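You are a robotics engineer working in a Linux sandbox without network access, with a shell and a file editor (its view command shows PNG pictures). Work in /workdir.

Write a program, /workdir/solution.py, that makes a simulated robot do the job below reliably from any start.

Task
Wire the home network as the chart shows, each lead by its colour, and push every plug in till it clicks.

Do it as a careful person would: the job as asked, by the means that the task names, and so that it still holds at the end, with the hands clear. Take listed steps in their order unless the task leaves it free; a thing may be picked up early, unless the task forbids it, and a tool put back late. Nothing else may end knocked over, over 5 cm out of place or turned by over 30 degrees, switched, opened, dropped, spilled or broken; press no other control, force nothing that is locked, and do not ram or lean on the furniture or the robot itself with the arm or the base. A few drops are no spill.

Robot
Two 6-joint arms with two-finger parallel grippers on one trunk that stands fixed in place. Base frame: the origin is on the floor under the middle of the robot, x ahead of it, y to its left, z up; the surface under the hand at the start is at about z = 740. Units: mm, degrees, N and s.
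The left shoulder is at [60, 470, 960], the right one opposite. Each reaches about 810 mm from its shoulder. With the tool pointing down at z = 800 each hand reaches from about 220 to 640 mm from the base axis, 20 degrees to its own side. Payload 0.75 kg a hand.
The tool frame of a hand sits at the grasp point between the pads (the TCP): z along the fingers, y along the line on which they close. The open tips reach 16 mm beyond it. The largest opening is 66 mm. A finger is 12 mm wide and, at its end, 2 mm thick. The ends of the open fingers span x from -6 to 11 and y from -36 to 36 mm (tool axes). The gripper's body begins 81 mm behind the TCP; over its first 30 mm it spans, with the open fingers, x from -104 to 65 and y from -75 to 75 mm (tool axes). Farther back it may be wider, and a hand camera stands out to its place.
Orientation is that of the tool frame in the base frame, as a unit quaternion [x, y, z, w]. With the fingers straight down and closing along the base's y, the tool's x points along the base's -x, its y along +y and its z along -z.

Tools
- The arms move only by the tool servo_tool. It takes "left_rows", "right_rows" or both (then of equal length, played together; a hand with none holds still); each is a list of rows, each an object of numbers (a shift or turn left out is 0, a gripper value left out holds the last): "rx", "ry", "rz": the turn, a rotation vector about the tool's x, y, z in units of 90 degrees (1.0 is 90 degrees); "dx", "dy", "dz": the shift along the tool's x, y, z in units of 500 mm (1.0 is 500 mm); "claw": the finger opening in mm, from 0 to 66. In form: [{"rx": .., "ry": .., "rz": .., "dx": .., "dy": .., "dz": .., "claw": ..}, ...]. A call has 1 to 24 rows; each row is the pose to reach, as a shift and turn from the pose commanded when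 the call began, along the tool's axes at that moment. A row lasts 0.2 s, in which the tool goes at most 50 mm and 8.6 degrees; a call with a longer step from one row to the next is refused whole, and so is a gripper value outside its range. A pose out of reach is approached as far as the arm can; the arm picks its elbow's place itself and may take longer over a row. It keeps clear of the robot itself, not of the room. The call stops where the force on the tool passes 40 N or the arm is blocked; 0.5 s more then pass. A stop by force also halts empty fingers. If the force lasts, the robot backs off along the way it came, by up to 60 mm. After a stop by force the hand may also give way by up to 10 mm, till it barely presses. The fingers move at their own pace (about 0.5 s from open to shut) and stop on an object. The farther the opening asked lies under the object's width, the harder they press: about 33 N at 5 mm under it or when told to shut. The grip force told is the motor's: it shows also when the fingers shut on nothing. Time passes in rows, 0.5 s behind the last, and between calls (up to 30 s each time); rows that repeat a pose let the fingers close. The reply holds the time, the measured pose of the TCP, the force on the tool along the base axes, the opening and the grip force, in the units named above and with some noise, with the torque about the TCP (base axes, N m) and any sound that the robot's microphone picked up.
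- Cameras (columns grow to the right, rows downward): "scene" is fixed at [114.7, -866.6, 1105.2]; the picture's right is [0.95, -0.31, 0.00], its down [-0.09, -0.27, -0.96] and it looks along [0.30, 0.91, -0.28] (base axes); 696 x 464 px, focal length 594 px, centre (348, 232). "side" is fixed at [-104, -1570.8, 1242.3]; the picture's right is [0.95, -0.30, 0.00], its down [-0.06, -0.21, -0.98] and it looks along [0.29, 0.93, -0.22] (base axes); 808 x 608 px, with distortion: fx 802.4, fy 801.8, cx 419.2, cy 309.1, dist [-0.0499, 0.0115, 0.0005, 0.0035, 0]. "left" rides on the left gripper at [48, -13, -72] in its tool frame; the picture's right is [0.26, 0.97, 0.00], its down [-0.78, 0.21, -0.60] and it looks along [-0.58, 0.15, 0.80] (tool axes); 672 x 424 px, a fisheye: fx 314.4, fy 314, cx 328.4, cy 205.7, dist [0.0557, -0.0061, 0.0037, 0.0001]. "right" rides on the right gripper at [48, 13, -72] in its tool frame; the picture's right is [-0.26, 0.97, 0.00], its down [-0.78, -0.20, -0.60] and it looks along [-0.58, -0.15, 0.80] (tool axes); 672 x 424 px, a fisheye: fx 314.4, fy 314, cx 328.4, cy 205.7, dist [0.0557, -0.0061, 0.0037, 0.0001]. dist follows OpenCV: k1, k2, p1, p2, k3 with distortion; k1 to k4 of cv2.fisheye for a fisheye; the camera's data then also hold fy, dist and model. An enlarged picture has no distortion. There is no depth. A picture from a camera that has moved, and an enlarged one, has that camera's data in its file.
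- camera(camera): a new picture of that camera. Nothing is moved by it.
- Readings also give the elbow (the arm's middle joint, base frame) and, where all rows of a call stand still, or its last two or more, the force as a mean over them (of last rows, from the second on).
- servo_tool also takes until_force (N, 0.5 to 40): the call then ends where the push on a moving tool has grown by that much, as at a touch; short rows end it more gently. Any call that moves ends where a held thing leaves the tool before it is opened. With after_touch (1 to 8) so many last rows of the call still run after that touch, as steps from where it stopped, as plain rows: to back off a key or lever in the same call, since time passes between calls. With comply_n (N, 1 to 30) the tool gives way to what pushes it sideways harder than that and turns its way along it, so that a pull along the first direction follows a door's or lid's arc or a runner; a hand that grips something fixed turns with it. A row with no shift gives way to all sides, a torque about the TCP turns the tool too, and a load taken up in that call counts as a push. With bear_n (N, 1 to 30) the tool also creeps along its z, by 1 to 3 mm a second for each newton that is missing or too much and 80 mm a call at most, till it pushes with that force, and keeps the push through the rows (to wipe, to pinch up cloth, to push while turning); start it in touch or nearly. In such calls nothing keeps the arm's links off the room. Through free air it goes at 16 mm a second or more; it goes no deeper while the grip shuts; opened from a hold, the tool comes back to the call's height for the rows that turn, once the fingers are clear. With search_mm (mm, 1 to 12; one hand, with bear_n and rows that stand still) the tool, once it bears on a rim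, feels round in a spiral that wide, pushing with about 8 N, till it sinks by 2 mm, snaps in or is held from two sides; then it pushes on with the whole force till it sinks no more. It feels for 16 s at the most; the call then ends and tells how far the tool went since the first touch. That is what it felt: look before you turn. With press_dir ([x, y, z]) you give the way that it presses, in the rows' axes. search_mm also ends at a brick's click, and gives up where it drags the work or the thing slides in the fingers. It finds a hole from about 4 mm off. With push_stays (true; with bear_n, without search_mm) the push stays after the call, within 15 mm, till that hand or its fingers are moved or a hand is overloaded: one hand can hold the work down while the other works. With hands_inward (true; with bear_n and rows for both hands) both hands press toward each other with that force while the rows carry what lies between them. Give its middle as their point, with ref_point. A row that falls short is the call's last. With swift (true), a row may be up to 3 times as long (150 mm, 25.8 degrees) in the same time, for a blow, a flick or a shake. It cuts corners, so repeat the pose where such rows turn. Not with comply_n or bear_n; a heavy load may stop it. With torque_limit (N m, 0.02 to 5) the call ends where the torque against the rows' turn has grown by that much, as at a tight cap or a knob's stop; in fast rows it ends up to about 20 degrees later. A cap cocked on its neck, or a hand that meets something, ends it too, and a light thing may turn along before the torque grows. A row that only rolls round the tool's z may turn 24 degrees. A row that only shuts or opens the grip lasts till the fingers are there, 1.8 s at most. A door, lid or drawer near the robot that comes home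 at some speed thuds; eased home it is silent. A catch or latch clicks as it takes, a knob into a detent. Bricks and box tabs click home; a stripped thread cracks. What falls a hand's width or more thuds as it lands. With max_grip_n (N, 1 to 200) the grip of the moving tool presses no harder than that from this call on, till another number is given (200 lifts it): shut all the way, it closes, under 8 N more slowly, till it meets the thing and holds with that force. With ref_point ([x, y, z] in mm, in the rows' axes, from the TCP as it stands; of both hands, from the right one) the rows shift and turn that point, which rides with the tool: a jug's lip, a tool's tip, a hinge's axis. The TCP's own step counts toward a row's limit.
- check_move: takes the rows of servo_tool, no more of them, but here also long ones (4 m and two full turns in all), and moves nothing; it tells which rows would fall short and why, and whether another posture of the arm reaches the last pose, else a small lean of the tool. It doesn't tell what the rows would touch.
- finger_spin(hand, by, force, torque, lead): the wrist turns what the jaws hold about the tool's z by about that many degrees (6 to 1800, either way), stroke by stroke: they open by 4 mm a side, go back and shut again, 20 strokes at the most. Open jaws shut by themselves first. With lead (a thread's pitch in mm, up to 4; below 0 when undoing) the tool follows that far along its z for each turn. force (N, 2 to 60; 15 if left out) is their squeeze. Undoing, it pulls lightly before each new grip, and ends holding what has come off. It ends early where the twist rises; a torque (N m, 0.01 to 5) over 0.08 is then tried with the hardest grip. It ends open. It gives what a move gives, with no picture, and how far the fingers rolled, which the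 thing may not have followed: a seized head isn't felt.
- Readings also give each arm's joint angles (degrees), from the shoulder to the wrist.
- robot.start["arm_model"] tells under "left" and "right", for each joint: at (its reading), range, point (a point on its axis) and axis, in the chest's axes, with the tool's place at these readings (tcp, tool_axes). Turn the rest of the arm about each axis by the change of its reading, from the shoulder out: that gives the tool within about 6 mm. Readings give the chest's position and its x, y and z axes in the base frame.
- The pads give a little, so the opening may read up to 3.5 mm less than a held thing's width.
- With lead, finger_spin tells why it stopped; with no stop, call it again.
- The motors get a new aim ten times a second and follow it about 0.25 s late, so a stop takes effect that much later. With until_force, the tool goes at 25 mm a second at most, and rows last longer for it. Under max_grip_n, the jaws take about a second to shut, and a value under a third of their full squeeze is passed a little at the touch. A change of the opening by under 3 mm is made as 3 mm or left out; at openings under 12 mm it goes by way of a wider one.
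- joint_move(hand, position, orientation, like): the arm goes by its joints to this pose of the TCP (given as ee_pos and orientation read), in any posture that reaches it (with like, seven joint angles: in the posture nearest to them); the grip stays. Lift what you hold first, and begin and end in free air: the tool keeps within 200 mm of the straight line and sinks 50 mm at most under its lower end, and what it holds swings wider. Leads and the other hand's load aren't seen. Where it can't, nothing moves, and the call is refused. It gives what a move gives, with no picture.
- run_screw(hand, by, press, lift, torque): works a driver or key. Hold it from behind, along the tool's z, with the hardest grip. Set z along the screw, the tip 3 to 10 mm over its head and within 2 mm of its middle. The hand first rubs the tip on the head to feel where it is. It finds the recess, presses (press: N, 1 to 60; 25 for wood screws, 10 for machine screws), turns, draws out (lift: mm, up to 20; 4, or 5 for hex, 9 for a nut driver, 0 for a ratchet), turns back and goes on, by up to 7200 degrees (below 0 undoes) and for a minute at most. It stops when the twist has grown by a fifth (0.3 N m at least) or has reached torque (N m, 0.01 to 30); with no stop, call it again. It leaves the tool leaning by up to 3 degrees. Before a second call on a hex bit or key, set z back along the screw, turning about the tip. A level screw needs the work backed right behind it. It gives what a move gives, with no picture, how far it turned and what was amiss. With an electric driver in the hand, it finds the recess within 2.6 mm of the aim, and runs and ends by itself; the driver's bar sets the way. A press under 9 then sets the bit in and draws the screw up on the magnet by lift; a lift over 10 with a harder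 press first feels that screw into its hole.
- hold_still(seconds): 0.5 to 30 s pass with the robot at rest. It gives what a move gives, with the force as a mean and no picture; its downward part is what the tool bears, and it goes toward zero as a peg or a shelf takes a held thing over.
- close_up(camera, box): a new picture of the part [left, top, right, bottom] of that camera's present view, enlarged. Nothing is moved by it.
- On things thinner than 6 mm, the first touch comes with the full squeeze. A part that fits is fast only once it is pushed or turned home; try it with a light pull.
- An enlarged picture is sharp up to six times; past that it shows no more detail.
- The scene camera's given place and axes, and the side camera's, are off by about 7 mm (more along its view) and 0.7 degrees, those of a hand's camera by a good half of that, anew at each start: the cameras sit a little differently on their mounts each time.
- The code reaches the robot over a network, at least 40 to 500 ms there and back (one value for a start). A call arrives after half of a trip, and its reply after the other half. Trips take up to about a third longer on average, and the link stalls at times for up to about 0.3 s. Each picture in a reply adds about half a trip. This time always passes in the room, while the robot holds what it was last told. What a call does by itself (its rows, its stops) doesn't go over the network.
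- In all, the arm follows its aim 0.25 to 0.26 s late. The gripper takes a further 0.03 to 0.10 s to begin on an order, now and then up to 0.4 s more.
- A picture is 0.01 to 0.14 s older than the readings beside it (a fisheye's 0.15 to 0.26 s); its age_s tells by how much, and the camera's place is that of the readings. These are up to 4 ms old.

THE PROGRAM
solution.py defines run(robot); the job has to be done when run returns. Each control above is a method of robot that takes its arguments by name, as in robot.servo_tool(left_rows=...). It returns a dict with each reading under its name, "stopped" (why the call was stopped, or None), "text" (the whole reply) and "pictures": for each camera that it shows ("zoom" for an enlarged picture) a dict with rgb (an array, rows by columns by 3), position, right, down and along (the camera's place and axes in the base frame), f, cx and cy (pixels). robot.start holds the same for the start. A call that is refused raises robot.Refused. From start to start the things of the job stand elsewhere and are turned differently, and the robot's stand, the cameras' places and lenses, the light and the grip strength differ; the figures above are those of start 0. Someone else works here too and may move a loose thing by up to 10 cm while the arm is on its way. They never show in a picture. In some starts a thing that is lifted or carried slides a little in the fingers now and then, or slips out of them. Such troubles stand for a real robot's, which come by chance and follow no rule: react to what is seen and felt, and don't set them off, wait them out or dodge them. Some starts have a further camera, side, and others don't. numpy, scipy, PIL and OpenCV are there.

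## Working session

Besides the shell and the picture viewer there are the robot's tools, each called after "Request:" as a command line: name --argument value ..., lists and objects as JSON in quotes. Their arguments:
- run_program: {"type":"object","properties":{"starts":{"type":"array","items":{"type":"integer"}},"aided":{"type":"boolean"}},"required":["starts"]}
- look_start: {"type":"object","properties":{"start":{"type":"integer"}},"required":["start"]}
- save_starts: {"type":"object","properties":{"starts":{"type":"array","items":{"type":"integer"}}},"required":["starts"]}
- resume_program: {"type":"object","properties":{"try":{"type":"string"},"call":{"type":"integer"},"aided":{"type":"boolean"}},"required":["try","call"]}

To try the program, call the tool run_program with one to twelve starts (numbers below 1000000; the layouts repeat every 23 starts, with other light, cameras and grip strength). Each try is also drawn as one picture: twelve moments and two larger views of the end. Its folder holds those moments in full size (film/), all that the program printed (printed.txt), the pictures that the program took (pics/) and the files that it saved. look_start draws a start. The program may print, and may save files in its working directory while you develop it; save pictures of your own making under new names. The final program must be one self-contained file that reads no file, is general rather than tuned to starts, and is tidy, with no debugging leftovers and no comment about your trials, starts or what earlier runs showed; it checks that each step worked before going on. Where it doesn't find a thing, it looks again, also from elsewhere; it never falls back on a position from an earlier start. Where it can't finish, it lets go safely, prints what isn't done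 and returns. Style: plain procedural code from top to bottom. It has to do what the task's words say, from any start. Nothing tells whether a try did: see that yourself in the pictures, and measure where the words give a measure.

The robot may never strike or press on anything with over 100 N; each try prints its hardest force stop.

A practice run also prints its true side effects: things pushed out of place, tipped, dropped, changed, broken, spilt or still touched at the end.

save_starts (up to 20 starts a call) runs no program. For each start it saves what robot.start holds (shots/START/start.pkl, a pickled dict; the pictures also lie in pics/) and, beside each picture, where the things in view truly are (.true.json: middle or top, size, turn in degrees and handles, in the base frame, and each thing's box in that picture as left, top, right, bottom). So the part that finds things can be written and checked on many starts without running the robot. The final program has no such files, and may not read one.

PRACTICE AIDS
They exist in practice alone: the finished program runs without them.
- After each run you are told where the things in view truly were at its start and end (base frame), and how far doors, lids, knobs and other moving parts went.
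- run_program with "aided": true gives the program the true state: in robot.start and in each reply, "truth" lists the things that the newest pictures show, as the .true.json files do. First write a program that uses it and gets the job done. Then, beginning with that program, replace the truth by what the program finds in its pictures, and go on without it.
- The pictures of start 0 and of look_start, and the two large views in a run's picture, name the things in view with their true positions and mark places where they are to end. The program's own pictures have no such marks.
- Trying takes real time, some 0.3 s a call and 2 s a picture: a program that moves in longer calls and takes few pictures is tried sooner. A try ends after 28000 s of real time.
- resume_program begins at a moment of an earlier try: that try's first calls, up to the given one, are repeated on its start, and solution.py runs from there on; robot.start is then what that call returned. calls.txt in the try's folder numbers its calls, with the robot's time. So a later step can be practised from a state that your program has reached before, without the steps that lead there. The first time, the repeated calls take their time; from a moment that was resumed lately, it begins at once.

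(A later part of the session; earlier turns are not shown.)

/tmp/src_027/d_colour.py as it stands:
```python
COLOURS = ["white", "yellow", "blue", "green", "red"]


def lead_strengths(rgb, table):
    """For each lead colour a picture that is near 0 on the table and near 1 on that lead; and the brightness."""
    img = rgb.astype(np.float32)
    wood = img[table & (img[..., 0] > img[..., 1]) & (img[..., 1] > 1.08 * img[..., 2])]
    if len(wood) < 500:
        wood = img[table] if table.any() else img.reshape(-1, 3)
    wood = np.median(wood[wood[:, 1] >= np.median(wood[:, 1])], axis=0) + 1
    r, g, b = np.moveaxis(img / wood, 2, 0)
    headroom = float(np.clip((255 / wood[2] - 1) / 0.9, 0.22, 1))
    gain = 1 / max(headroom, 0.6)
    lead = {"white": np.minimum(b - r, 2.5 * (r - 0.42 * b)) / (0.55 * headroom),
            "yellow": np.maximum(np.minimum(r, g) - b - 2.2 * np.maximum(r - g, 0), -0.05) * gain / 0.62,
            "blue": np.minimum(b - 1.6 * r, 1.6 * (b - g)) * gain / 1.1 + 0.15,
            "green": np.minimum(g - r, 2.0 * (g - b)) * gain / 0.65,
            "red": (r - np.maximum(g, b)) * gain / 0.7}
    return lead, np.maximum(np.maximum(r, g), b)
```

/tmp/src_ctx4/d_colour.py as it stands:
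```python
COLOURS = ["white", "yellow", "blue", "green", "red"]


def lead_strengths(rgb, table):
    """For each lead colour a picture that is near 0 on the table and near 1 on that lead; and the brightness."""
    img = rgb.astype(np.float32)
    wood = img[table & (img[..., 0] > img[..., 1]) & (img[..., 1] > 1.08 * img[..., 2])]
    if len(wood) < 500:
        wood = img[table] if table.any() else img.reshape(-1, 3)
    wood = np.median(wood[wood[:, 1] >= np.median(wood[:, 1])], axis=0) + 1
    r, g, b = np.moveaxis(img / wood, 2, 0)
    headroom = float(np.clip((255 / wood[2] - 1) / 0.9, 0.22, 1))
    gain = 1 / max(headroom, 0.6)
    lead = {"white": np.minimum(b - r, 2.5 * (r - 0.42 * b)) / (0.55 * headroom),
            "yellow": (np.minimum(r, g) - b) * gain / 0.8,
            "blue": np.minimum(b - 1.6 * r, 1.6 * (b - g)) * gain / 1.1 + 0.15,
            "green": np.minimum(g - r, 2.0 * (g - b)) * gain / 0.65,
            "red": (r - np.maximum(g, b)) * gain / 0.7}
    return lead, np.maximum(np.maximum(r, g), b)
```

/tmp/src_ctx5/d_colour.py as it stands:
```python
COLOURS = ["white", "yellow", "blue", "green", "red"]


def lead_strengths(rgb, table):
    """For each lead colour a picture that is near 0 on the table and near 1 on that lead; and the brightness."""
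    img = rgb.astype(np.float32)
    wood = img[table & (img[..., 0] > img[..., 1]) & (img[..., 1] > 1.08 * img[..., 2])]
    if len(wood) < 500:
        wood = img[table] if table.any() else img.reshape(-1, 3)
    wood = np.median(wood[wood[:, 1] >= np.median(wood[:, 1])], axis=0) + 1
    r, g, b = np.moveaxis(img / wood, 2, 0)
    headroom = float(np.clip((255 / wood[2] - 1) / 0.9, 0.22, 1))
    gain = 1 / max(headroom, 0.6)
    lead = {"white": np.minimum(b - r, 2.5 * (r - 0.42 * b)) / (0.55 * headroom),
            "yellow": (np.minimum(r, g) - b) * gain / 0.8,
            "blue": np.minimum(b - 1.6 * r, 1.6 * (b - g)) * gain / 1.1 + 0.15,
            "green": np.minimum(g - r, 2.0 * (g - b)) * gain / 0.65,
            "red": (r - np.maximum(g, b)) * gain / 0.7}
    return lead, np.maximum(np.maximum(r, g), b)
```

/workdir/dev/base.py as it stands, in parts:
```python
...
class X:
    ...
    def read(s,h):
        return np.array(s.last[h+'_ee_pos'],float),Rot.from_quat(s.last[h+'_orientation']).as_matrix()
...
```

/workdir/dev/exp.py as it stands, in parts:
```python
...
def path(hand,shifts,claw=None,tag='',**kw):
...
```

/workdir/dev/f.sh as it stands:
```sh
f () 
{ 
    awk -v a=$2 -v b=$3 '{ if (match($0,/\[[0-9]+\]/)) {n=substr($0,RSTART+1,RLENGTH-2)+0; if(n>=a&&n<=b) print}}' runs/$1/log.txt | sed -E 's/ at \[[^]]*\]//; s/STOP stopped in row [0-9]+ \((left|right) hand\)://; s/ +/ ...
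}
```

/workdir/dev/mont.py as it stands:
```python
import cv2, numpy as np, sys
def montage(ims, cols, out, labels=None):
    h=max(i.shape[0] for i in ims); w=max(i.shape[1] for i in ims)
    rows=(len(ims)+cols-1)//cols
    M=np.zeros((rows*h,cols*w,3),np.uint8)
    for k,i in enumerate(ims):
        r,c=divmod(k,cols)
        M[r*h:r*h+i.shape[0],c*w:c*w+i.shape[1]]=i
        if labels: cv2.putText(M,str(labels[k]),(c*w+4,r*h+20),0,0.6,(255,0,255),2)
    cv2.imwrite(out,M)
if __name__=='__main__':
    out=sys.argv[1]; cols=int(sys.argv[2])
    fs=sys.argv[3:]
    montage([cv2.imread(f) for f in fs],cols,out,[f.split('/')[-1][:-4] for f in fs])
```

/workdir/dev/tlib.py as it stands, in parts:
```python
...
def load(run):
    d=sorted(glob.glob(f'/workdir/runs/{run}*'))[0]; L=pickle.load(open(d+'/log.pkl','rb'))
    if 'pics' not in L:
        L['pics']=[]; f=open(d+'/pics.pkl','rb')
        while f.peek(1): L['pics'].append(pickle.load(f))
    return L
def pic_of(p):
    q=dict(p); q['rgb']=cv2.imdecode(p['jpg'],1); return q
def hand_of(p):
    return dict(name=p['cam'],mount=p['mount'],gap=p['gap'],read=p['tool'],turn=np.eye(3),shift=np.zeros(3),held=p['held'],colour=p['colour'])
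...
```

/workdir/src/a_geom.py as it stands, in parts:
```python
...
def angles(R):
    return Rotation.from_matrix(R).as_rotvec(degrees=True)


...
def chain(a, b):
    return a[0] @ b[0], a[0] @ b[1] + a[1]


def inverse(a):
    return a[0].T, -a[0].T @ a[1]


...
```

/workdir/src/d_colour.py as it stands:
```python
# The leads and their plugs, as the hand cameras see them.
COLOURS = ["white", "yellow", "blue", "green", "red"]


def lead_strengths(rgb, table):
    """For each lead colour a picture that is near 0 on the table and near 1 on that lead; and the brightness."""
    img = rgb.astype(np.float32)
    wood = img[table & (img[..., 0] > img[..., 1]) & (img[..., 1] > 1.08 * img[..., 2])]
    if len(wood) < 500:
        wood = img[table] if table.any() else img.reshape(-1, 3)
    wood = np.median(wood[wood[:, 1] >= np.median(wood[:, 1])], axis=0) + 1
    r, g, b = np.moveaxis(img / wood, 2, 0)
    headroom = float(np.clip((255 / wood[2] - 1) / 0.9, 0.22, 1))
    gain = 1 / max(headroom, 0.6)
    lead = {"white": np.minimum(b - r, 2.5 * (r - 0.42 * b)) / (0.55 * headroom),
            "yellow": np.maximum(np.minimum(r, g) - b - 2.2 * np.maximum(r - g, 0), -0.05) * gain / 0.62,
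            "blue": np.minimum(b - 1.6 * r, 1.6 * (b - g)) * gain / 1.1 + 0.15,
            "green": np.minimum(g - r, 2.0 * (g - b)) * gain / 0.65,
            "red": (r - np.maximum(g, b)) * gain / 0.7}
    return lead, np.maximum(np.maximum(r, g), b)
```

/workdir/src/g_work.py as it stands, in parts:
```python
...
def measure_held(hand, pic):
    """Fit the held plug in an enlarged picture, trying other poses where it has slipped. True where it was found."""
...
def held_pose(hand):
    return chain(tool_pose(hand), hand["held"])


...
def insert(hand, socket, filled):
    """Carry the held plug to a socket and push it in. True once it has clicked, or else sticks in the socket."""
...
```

View /workdir/viz/a.png

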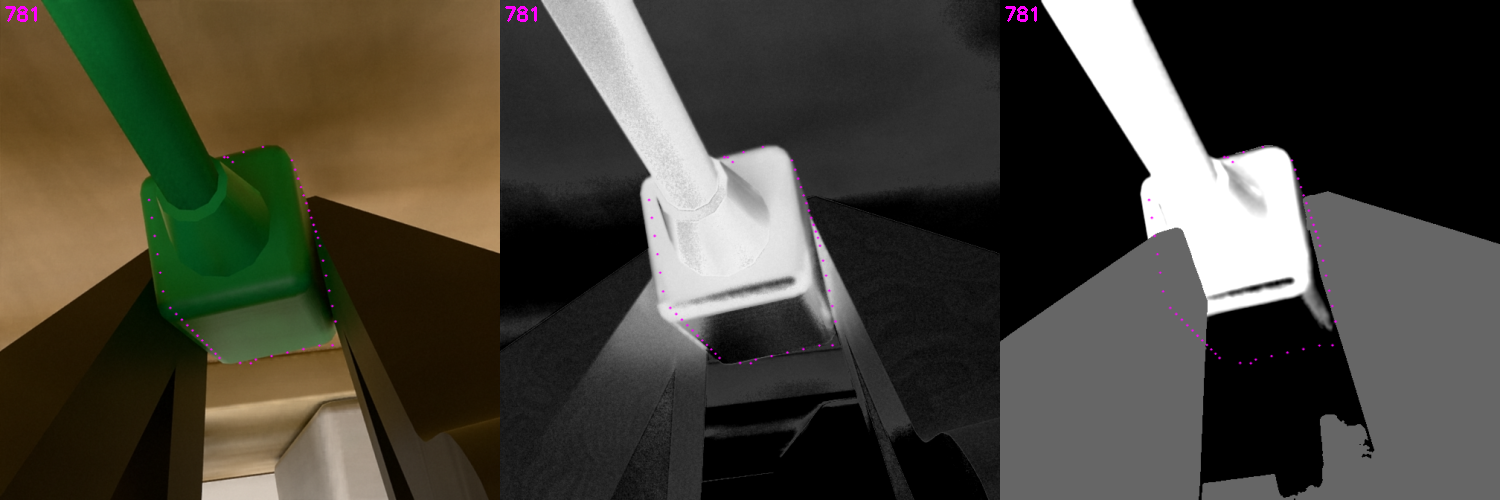

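```bash
cd /workdir && cat > dev/mk_held.py <<'EOF'
"""Collect the pictures in which a held plug was measured."""
import sys,re; sys.path.insert(0,'/workdir/dev')
from tlib import *
import os
out=open('/tmp/held.pkl','wb'); n=0
for d in sorted(sum([glob.glob(f'/workdir/runs/{a}*') for a in sys.argv[1:]],[])):
    if not os.path.exists(d+'/log.pkl'): continue
    run=d.split('/')[-1]; P=load(run)['pics']; by={p['tag']:p for p in P}; grip=0
    for l in open(d+'/log.txt'):
        if '< close_on True' in l: grip+=1; first=True
        m=re.search(r'\[(\d+)\] held (\w+) <\[(.*?)\] \[(.*?)\]>(?: TRUE \[(.*?)\] h(\S+) t(\d+))?',l)
        if m and m[1] in by:
            p=dict(by[m[1]]); p.pop('truth'); p.update(run=run,grip=grip,first=first,true=None if not m[5] else np.array([float(x) for x in m[5].split()]))
            first=False; pickle.dump(p,out); n+=1
print(n)
EOF
python3 dev/mk_held.py 027 028
cat > dev/t_held2.py <<'EOF'
import sys,os; sys.path.insert(0,'/workdir/dev')
from tlib import *
import tlib
exec(os.environ.get('P',''),tlib.__dict__)
f=open('/tmp/held.pkl','rb'); R=[]; cols=sys.argv[2].split(',') if len(sys.argv)>2 else COLOURS
log=[]
fp=tlib.fit_plug
def spy(*a):
    r=fp(*a); log.append(r[1]); return r
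tlib.fit_plug=spy
key=None
while f.peek(1):
    p=pickle.load(f)
    if p['colour'] not in cols: continue
    h=hand_of(p)
    if not p['first'] and key==(p['run'],p['grip']): h['held']=held
    key=(p['run'],p['grip']); before=h['held']; log.clear()
    ok=tlib.measure_held(h,pic_of(p)); held=h['held']; d=chain(inverse(before),held)
    R.append(dict(run=p['run'],tag=p['tag'],colour=p['colour'],first=p['first'],ok=ok,share=log[0],tilt=angles(d[0])[1],move=d[1],held=held,grip=p['grip'],err=None if p['true'] is None else held_pose(h)[1]-p['true']))
pickle.dump(R,open('/tmp/held_'+sys.argv[1]+'.pkl','wb'))
for c in cols:
    r=[x for x in R if x['colour']==c]; s=np.array([x['share'] for x in r]); e=np.array([x['err'] for x in r if x['err'] is not None and not x['first']])
    rep=np.array([np.r_[x['move'],x['tilt']] for x in r if not x['first']])
    print(c,len(r),'share pct',np.percentile(s,[2,10,25,50]),'notok',sum(not x['ok'] for x in r),'repeat',np.percentile(abs(rep),80,axis=0),'err',np.median(e,0),np.percentile(abs(e),90,axis=0))
    print('   jumps',[(x['run'][9:],x['tag'],round(x['share'],2),round(x['tilt'])) for x in r if abs(x['tilt'])>7 or not x['ok']])
EOF
time python3 dev/t_held2.py base
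```

```text
650
white 57 share pct [0.59 0.63 0.67 0.72] notok 0 repeat [0.12 0.07 0.16 0.43] err [0.51 0.26 0.47] [1.26 0.62 1.73]
   jumps []
yellow 132 share pct [0.87 0.9  0.93 0.96] notok 0 repeat [0.17 0.06 0.15 0.35] err [ 0.04  0.33 -0.34] [0.73 0.79 0.75]
   jumps [('15', '226', 0.68, -18)]
blue 159 share pct [0.74 0.86 0.9  0.92] notok 0 repeat [0.19 0.05 0.15 0.49] err [ 0.09  0.25 -0.15] [1.08 0.65 0.8 ]
   jumps [('21', '727', 0.73, -11), ('28', '563', 0.77, 11), ('92', '499', 0.21, -12)]
green 175 share pct [0.54 0.86 0.9  0.93] notok 2 repeat [0.34 0.11 0.23 0.47] err [ 0.51  0.16 -0.23] [1.29 0.64 0.88]
   jumps [('32', '501', 0.14, 0), ('32', '821', 0.11, 0), ('93', '781', 0.33, 19)]
red 127 share pct [0.54 0.88 0.92 0.96] notok 2 repeat [0.21 0.07 0.2  0.53] err [ 0.35  0.18 -0.2 ] [1.05 0.79 1.27]
   jumps [('18', '684', 0.27, 0), ('18', '689', 0.23, 0)]
real	0m43.735s
user	0m37.484s
sys	0m6.618s
```

```bash
cd /workdir && cat > /tmp/var.py <<'EOF'
import inspect
src=open('/workdir/src/d_colour.py').read()
exec(src.replace('np.minimum(g - r, 2.0 * (g - b))',os.environ['G']))
EOF
for G in "np.minimum(g - r, 1.7 * (g - 0.75 * b))" "np.minimum(g - r, 1.5 * (g - 0.65 * b))"; do echo "$G"; G="$G" P="import os; exec(open('/tmp/var.py').read())" python3 dev/t_held2.py v1 green,white,blue; done; cat dev/t_det.py | head -40
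```

```text
np.minimum(g - r, 1.7 * (g - 0.75 * b))
green 175 share pct [0.63 0.86 0.89 0.93] notok 2 repeat [0.53 0.09 0.26 0.56] err [ 0.45  0.15 -0.14] [1.3  0.63 0.92]
   jumps [('32', '501', 0.14, 0), ('32', '821', 0.11, 0)]
white 57 share pct [0.59 0.63 0.67 0.72] notok 0 repeat [0.12 0.07 0.16 0.43] err [0.51 0.26 0.47] [1.26 0.62 1.73]
   jumps []
blue 159 share pct [0.74 0.86 0.9  0.92] notok 0 repeat [0.19 0.05 0.15 0.49] err [ 0.09  0.25 -0.15] [1.08 0.65 0.8 ]
   jumps [('21', '727', 0.73, -11), ('28', '563', 0.77, 11), ('92', '499', 0.21, -12)]
np.minimum(g - r, 1.5 * (g - 0.65 * b))
green 175 share pct [0.63 0.83 0.89 0.93] notok 2 repeat [0.46 0.09 0.26 0.55] err [ 0.45  0.15 -0.15] [1.31 0.63 0.92]
   jumps [('32', '501', 0.14, 0), ('32', '821', 0.11, 0)]
white 57 share pct [0.59 0.63 0.67 0.72] notok 0 repeat [0.12 0.07 0.16 0.43] err [0.51 0.26 0.47] [1.26 0.62 1.73]
   jumps []
blue 159 share pct [0.74 0.86 0.9  0.92] notok 0 repeat [0.19 0.05 0.15 0.49] err [ 0.09  0.25 -0.15] [1.08 0.65 0.8 ]
   jumps [('21', '727', 0.73, -11), ('28', '563', 0.77, 11), ('92', '499', 0.21, -12)]
"""Detection quality in survey views: python3 t_det.py colour nsteps runs.. ; env P patches."""
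import sys,re,os; sys.path.insert(0,'/workdir/dev')
from tlib import *
import tlib
if os.environ.get('P'):
    src=''.join(open(f).read() for f in sorted(glob.glob('/workdir/src/[de]_*.py')))
    for pair in os.environ['P'].split('@@'):
        a,b=pair.split('=>'); assert a in src,a; src=src.replace(a,b)
    exec(src,tlib.__dict__)
colour,n=sys.argv[1],int(sys.argv[2]); TP=[]; FP=[]; ER=[]
for run in sys.argv[3:]:
    L=load(run); P=L['pics']; idx=[]; steps=[]; last=None
    for l in open(glob.glob(f'/workdir/runs/{run}*')[0]+'/log.txt'):
        m=re.search(r'look pic (\d+) \w+ (\w+)',l)
        if m and P[int(m[1])]['tool'][1][2]>170: idx.append((int(m[1]),m[2]=='True'))
        if '] stock False' in l:
            T=[np.array(t['centre'])-L['O'] for i,_ in idx[-6:] for t in P[i]['truth'] or [] if t['name']==colour+' plug']
            T=[c for k,c in enumerate(T) if c[0]<-35 and all(np.linalg.norm(c-d)>8 for d in T[:k])]
            key=sorted(tuple((c[:2]/15).round()) for c in T)
            if T and key!=last: steps.append((idx[-6:],T))
            last=key
    txt=[]
    for I,T in steps[:n]:
        F=[(f,ok) for i,ok in I for f in tlib.find_plugs(view_of(P[i]),colour)]
        d=lambda f,c:np.linalg.norm((f['pose'][1]-c)[:2])
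        for c in T:
            b=max([f for f,ok in F if d(f,c)<(10 if ok else 25)],key=lambda f:f['score']+f['share'],default=None)
            TP.append((b['score'],b['share']) if b else (0,0)); txt.append('%.2f/%.2f'%TP[-1])
            if b: ER.append(d(b,c))
        b=max([f for f,ok in F if all(d(f,c)>25 for c in T)],key=lambda f:f['score']+f['share'],default=None)
        FP.append((b['score'],b['share']) if b else (0,0)); txt.append('(%.2f/%.2f)'%FP[-1])
    if os.environ.get('V'): print(run,' '.join(txt),flush=True)
TP,FP=np.array(TP),np.array(FP)
print('n',len(TP),'true sum pct0,5,20,50',np.percentile(TP.sum(1),[0,5,20,50]),'score',np.percentile(TP[:,0],[0,5,20,50]),'false sum 50,90,100',np.percentile(FP.sum(1),[50,90,100]),'score',np.percentile(FP[:,0],[50,90,100]),'err',np.percentile(ER,[50,90]))
```

```bash
cd /workdir && python3 dev/v_steps.py 028_start92 370 1100 4; grep "plan" runs/028_start92/log.txt | cut -c1-200 | sed -n '1p;8,30p'
```

```text
[24] plan wB! yB! rB! bB(-85,-180) rA! bA(-60,-240) bB(-135,-20) gA(-110,-80) yA! bB! gB! bA! gA! | over g/y
[404] plan bA(-60,-260) bB(-110,0) bA! bB! gA(-110,-80)<T7.7> gB!<T8.9>[2.4] gA! | over y/g,b/r,g/y
[439] plan bB(-110,0) bA! bB! gA(-110,-80)<T7.7> gB!<T8.9>[2.5] gA! | over y/g,b/r,g/y
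[478] plan bA! bB! gA(-110,-80)<T7.7> gB!<T8.9>[2.5] gA! | over y/g,b/r,g/y
[528] plan bB! bA! gA(-110,-80)<T7.7> gB!<T8.9>[2.5] gA! | over y/g,b/r,g/y
[591] plan gA(-110,-80)<T7.7> gB!<T8.9>[4.2] bA! gA! | over y/g,b/r,g/y
[622] plan gB(-110,140)[2.5] bA! gA(-110,-80)[4.3] gB! gA! | over b/r,g/y
[659] plan gA(-110,-80)[3.9] gB(-60,140)[4.1] gB! gA! bA! | over b/r,g/y
[698] plan bA! gA(-110,-80)[3.2] gB![4.2] gA! | over b/r,g/y
[772] plan gA(-110,-80)[3.3] gB![1.7] gA! yA! | over b/r,g/y
[801] plan yA(-110,-60) gB(-60,120)[1.5] gA(-110,-100) yA! gB! gA! | over b/r,g/y
[829] plan gB(-85,120)[3.9] gA(-110,-100) gB! gA! yA! | over b/r,g/y
[865] plan yA! gA(-110,-80) gB! gA! | over y/g,b/r
[928] plan gB(-85,300) gB(-135,140) gA(-110,-100) gB! gA! | over y/g,b/r
[957] plan gB(-135,120) gA(-110,-100) gB! gA! | over b/r
[994] plan gA(-110,-100) gB! gA! | over b/r,g/y
[1031] plan gB! gA! | over b/r,g/y,g/b
[1093] plan gA! | over b/r,g/b
```

View /workdir/viz/a.png

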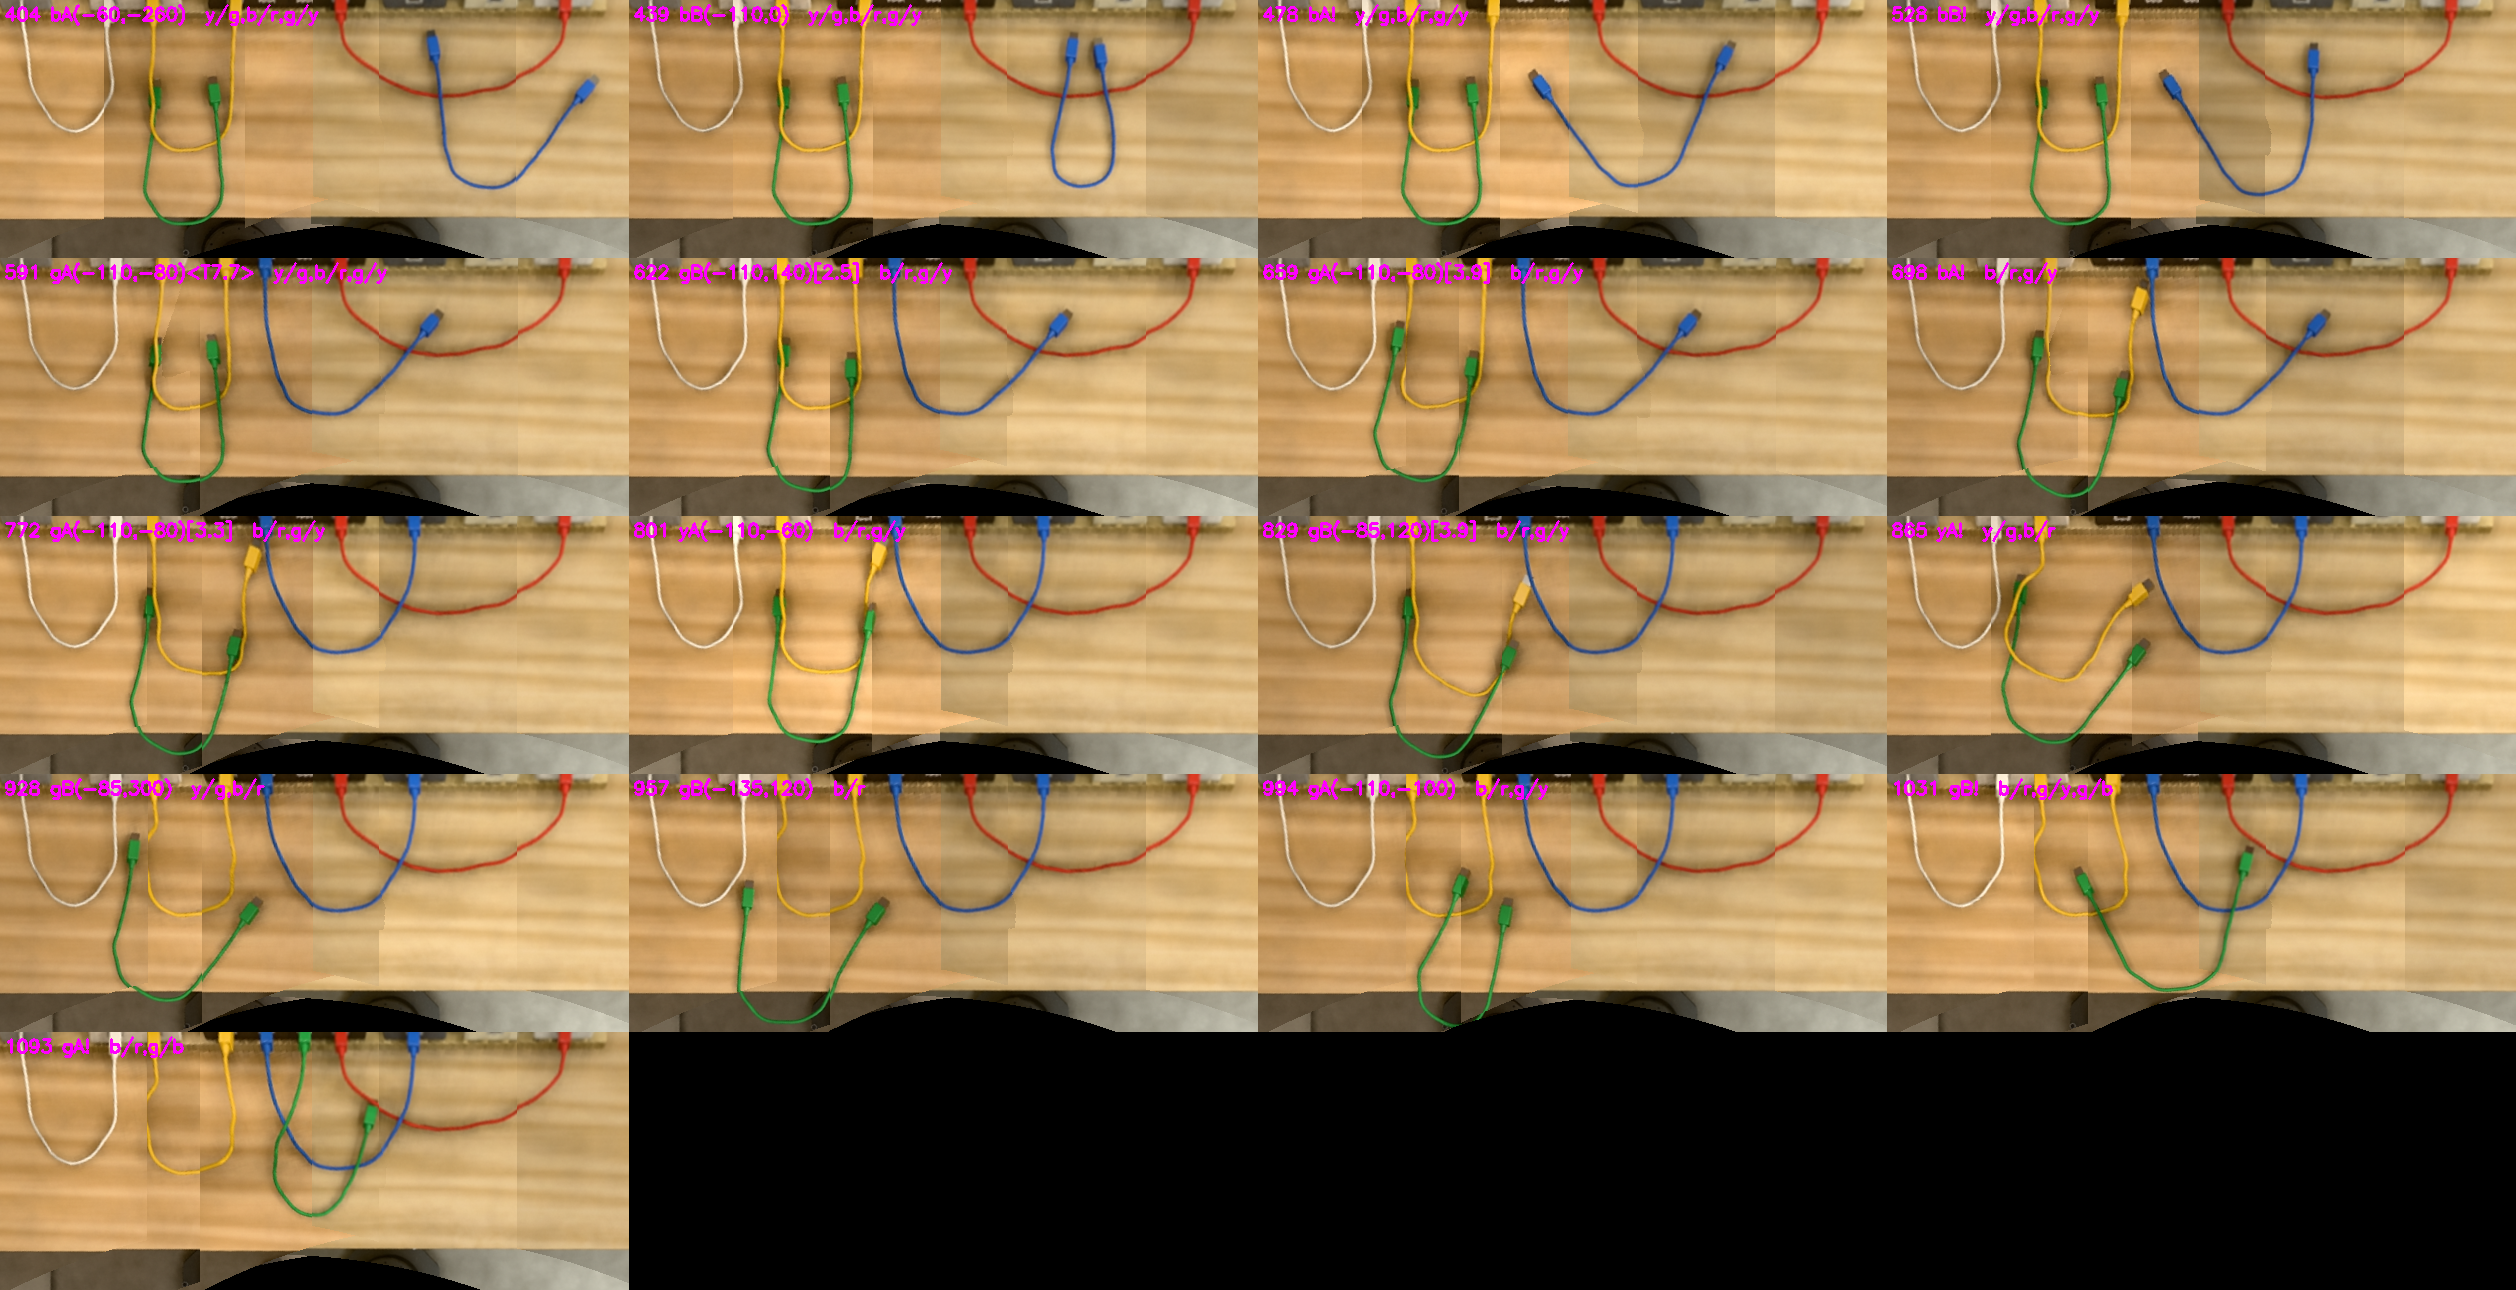

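```bash
cd /workdir && python3 dev/v_steps.py 028_start92 0 400 4; cp viz/a.png viz/b.png; python3 dev/v_steps.py 028_start94 0 800 4; grep "plan" runs/028_start92/log.txt | cut -c1-200 | sed -n '1,7p'; grep "plan" runs/028_start94/log.txt | cut -c1-200; source dev/f.sh; f 028_start92 660 680 150
```

```text
[24] plan wB! yB! rB! bB(-85,-180) rA! bA(-60,-240) bB(-135,-20) gA(-110,-80) yA! bB! gB! bA! gA! | over g/y
[84] plan yB! rB! bB(-85,-180) rA! bA(-60,-240) bB(-135,-20) gA(-110,-80) yA! bB! gB! bA! gA! | over g/y
[140] plan rB! bB(-85,-160) bA(-85,-300) bB(-110,-40) bA! rA! gA(-110,-80) yA! bB(-110,20) gB![1.6] gA! bB! | over g/y
[205] plan bB(-60,-180) rA! bA(-60,-240) bB(-135,-20) gA(-110,-80) yA! bB! gB![1.7] bA! gA! | over g/y
[244] plan rA! bA(-60,-240) bB(-135,-20) gA(-110,-80) yA! bB! gB![4.0] bA! gA! | over b/r,g/y
[307] plan gA(-85,100) yA! bA(-60,-260) bB(-110,0) bA! bB! gA(-110,-80)[1.4] gB![3.9] gA! | over b/r,g/y
[342] plan yA! bA(-60,-260) bB(-110,0) bA! bB! gA(-110,-80) gB![1.7] gA! | over b/r,g/y
[23] plan yB! yA! rA(-85,-140) rB! rA! bB(-60,-180) bA(-60,-240) bB(-110,0) bA! bB! gA(-110,-80) gB!<T2.9> wB! gA! | over y/r
[85] plan yA! rA(-85,-240) rB! rA! bB(-60,-180) bA(-60,-240) bB(-110,0) bA! bB! gA(-110,-80) gB!<T2.9>[2.4] wB! gA! | over y/g,y/r
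[145] plan gA(-85,-80)<T6.5>[2.1] gB!<T8.9>[3.0] gA! rA(-85,-160) rB! rA! bB(-60,-160) bA(-60,-220) bB(-135,0) bB! wB! bA! | over y/g
[171] plan rA(-85,-240) rB! rA! bB(-60,-180) bA(-60,-240) bB(-110,0) bA! bB! gA(-110,-80)[3.0] gB!<T7.7>[3.1] wB! gA! | over y/g
[209] plan rB! rA! gA(-110,-80)[2.4] gB(-110,0)<T7.7>[3.8] gB! gA! bB(-60,-160) bA(-60,-220) bB(-135,0) bB! bA! wB! | over y/g
[271] plan rA! gA(-110,-80)[2.7] gB(-110,0)<T7.7>[3.7] gB! gA! bB(-60,-160) bA(-60,-220) bB(-135,0) bB! bA! wB! | over y/g
[357] plan bB(-60,-180) bA(-60,-240) bB(-110,0) bA! bB! gA(-110,-80)[3.3] gB!<T7.7>[1.7] gA! wB! | over y/g
[394] plan bA(-60,-240) bB(-110,0) bA! bB! gA(-110,-80)[2.5] gB!<T7.7>[3.6] wB! gA! | over y/g,b/r
[427] plan bB(-110,0) bA! bB! gA(-110,-80)[2.9] gB!<T7.7>[3.7] gA! wB! | over y/g,b/r
[464] plan bB! bA! gA(-110,-80)[2.9] wB! gB!<T7.7>[3.8] gA! | over y/g,b/r
[519] plan bA! wB! gA(-110,-80)[3.0] gB!<T7.7>[3.6] gA! | over y/g,b/r
[582] plan gA(-110,-80)[3.1] gB!<T7.7>[3.3] gA! wB! | over y/g,b/r
[619] plan wB! gA(-110,-100) gB!<T7.7> gA! | over y/g,b/r
[683] plan gA(-110,-100) gB!<T7.7> gA! | over y/g,b/r
[718] plan gB!<T7.7> gA! | over y/g,b/r,g/b
[746] plan gB!<T7.7>[4.9] gA! | over y/g,b/r,g/b
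[780] plan gB! gA! | over b/r,g/b
[846] plan gA! | over b/r,g/b
 [660] . l d [ 100.9 -185.8 -110.3] F [-0.5 1.7 0.9] gap 65.8 
 [661] . l d [ 8.2 -6.1 -43. ] F [-1.1 1.9 1.1] gap 65.8 
 [663] look pic 176 left True (51, 0.85) [-525. -30.4 -741.6] [-2. 1.2 3.4]
 [663] < hover_over green@[-133.7 100.3 6.9] h-7
 [663] grip [5.32,[-3.0, 1.5, 30.0]]
 [664] . l d [0. 0. 0.] F [-0.5 -0.1 0.8] gap 29.7 
 [665] . l d [ 22.4 -1.7 -33.7] F [-1.4 1.2 1.5] gap 29.7 
 [666] . l d [-1.6 -0.3 -0. ] F [-0.1 0.4 0.9] gap 29.7 
 [667] . l d [-2.3 0.6 -1.7] F [-0.6 -0.5 0.9] gap 29.7 
 [668] . l d [-2.5 1.1 -2. ] F [-0.7 -0.3 0.9] gap 29.7 
 [670] . l d [ 0.2 -0.8 -19.5] F [ 0.3 -0.3 1. ] gap 29.7 
 [671] . l d [-0. 0. -1.3] F [ 0.9 -0.1 1.4] gap 29.7 
 [671] > unload left
 [671] < unload None
 [672] . l d [0. 0. 0.] F [0.7 0.3 1.9] gap 14.3 
 [672] < close_on True
 [673] . l d [ 0.5 -0.6 36. ] nose [-111. 101. 30.2] [ 0.6 2.4 -6.7] F [ 2.6 -0.9 -2.2] gap 14.3 
 [673] < pick_up True
 [674] held True <[-134.5 104.3 31.3] [ 1.1 2.8 -6.2]> 
 [674] < carries_cord False
 [674] > put_down left <[-110. -80. 7.5] [ 0. 0. -27.9]> 80.00
 [675] . l d [-0.1 -0.1 36.1] nose [-106. 105.9 64.8] [ 1.2 2.6 -5.5] F [ 8.3 -3.3 -5.1] gap 15.1 
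 [676] . l d [ -21. -183.8 -8.5] nose [-34.7 -6.3 44.7] [ 4. 2.7 -17.8] F [ 2.1 -2.1 -0.3] gap 16.5 the arm was blocked (hand on something outside); t
 [676] < put_down False
 [676] > put_down left <[-164.3 70.2 7.5] [ 0. 0. -6.9]> 58.65
 [677] . l d [-117.8 42.2 -11.5] nose [-115.4 83.9 55.6] [-0.8 -1.5 -4.8] F [17.1 -4.8 -4. ] gap 16.5 
 [678] . l d [-23.8 -17.1 -8.4] nose [-117.4 84.1 57.2] [-1.9 -2.4 -2. ] F [21. -1.4 -3.9] gap 16.5 
 [679] . l d [-25.7 -9.2 -21.9] nose [-187.2 41.5 28.2] [ 0.6 0.7 -12.5] F [0.1 1.5 0.6] gap 16.5 ['heard: pop'] 
 [680] . l d [43.8 27.3 4.8] nose [-145.6 66. 30.6] [ 0.1 0.6 -7.1] F [-1.4 2. 2.2] gap 16.5 
```

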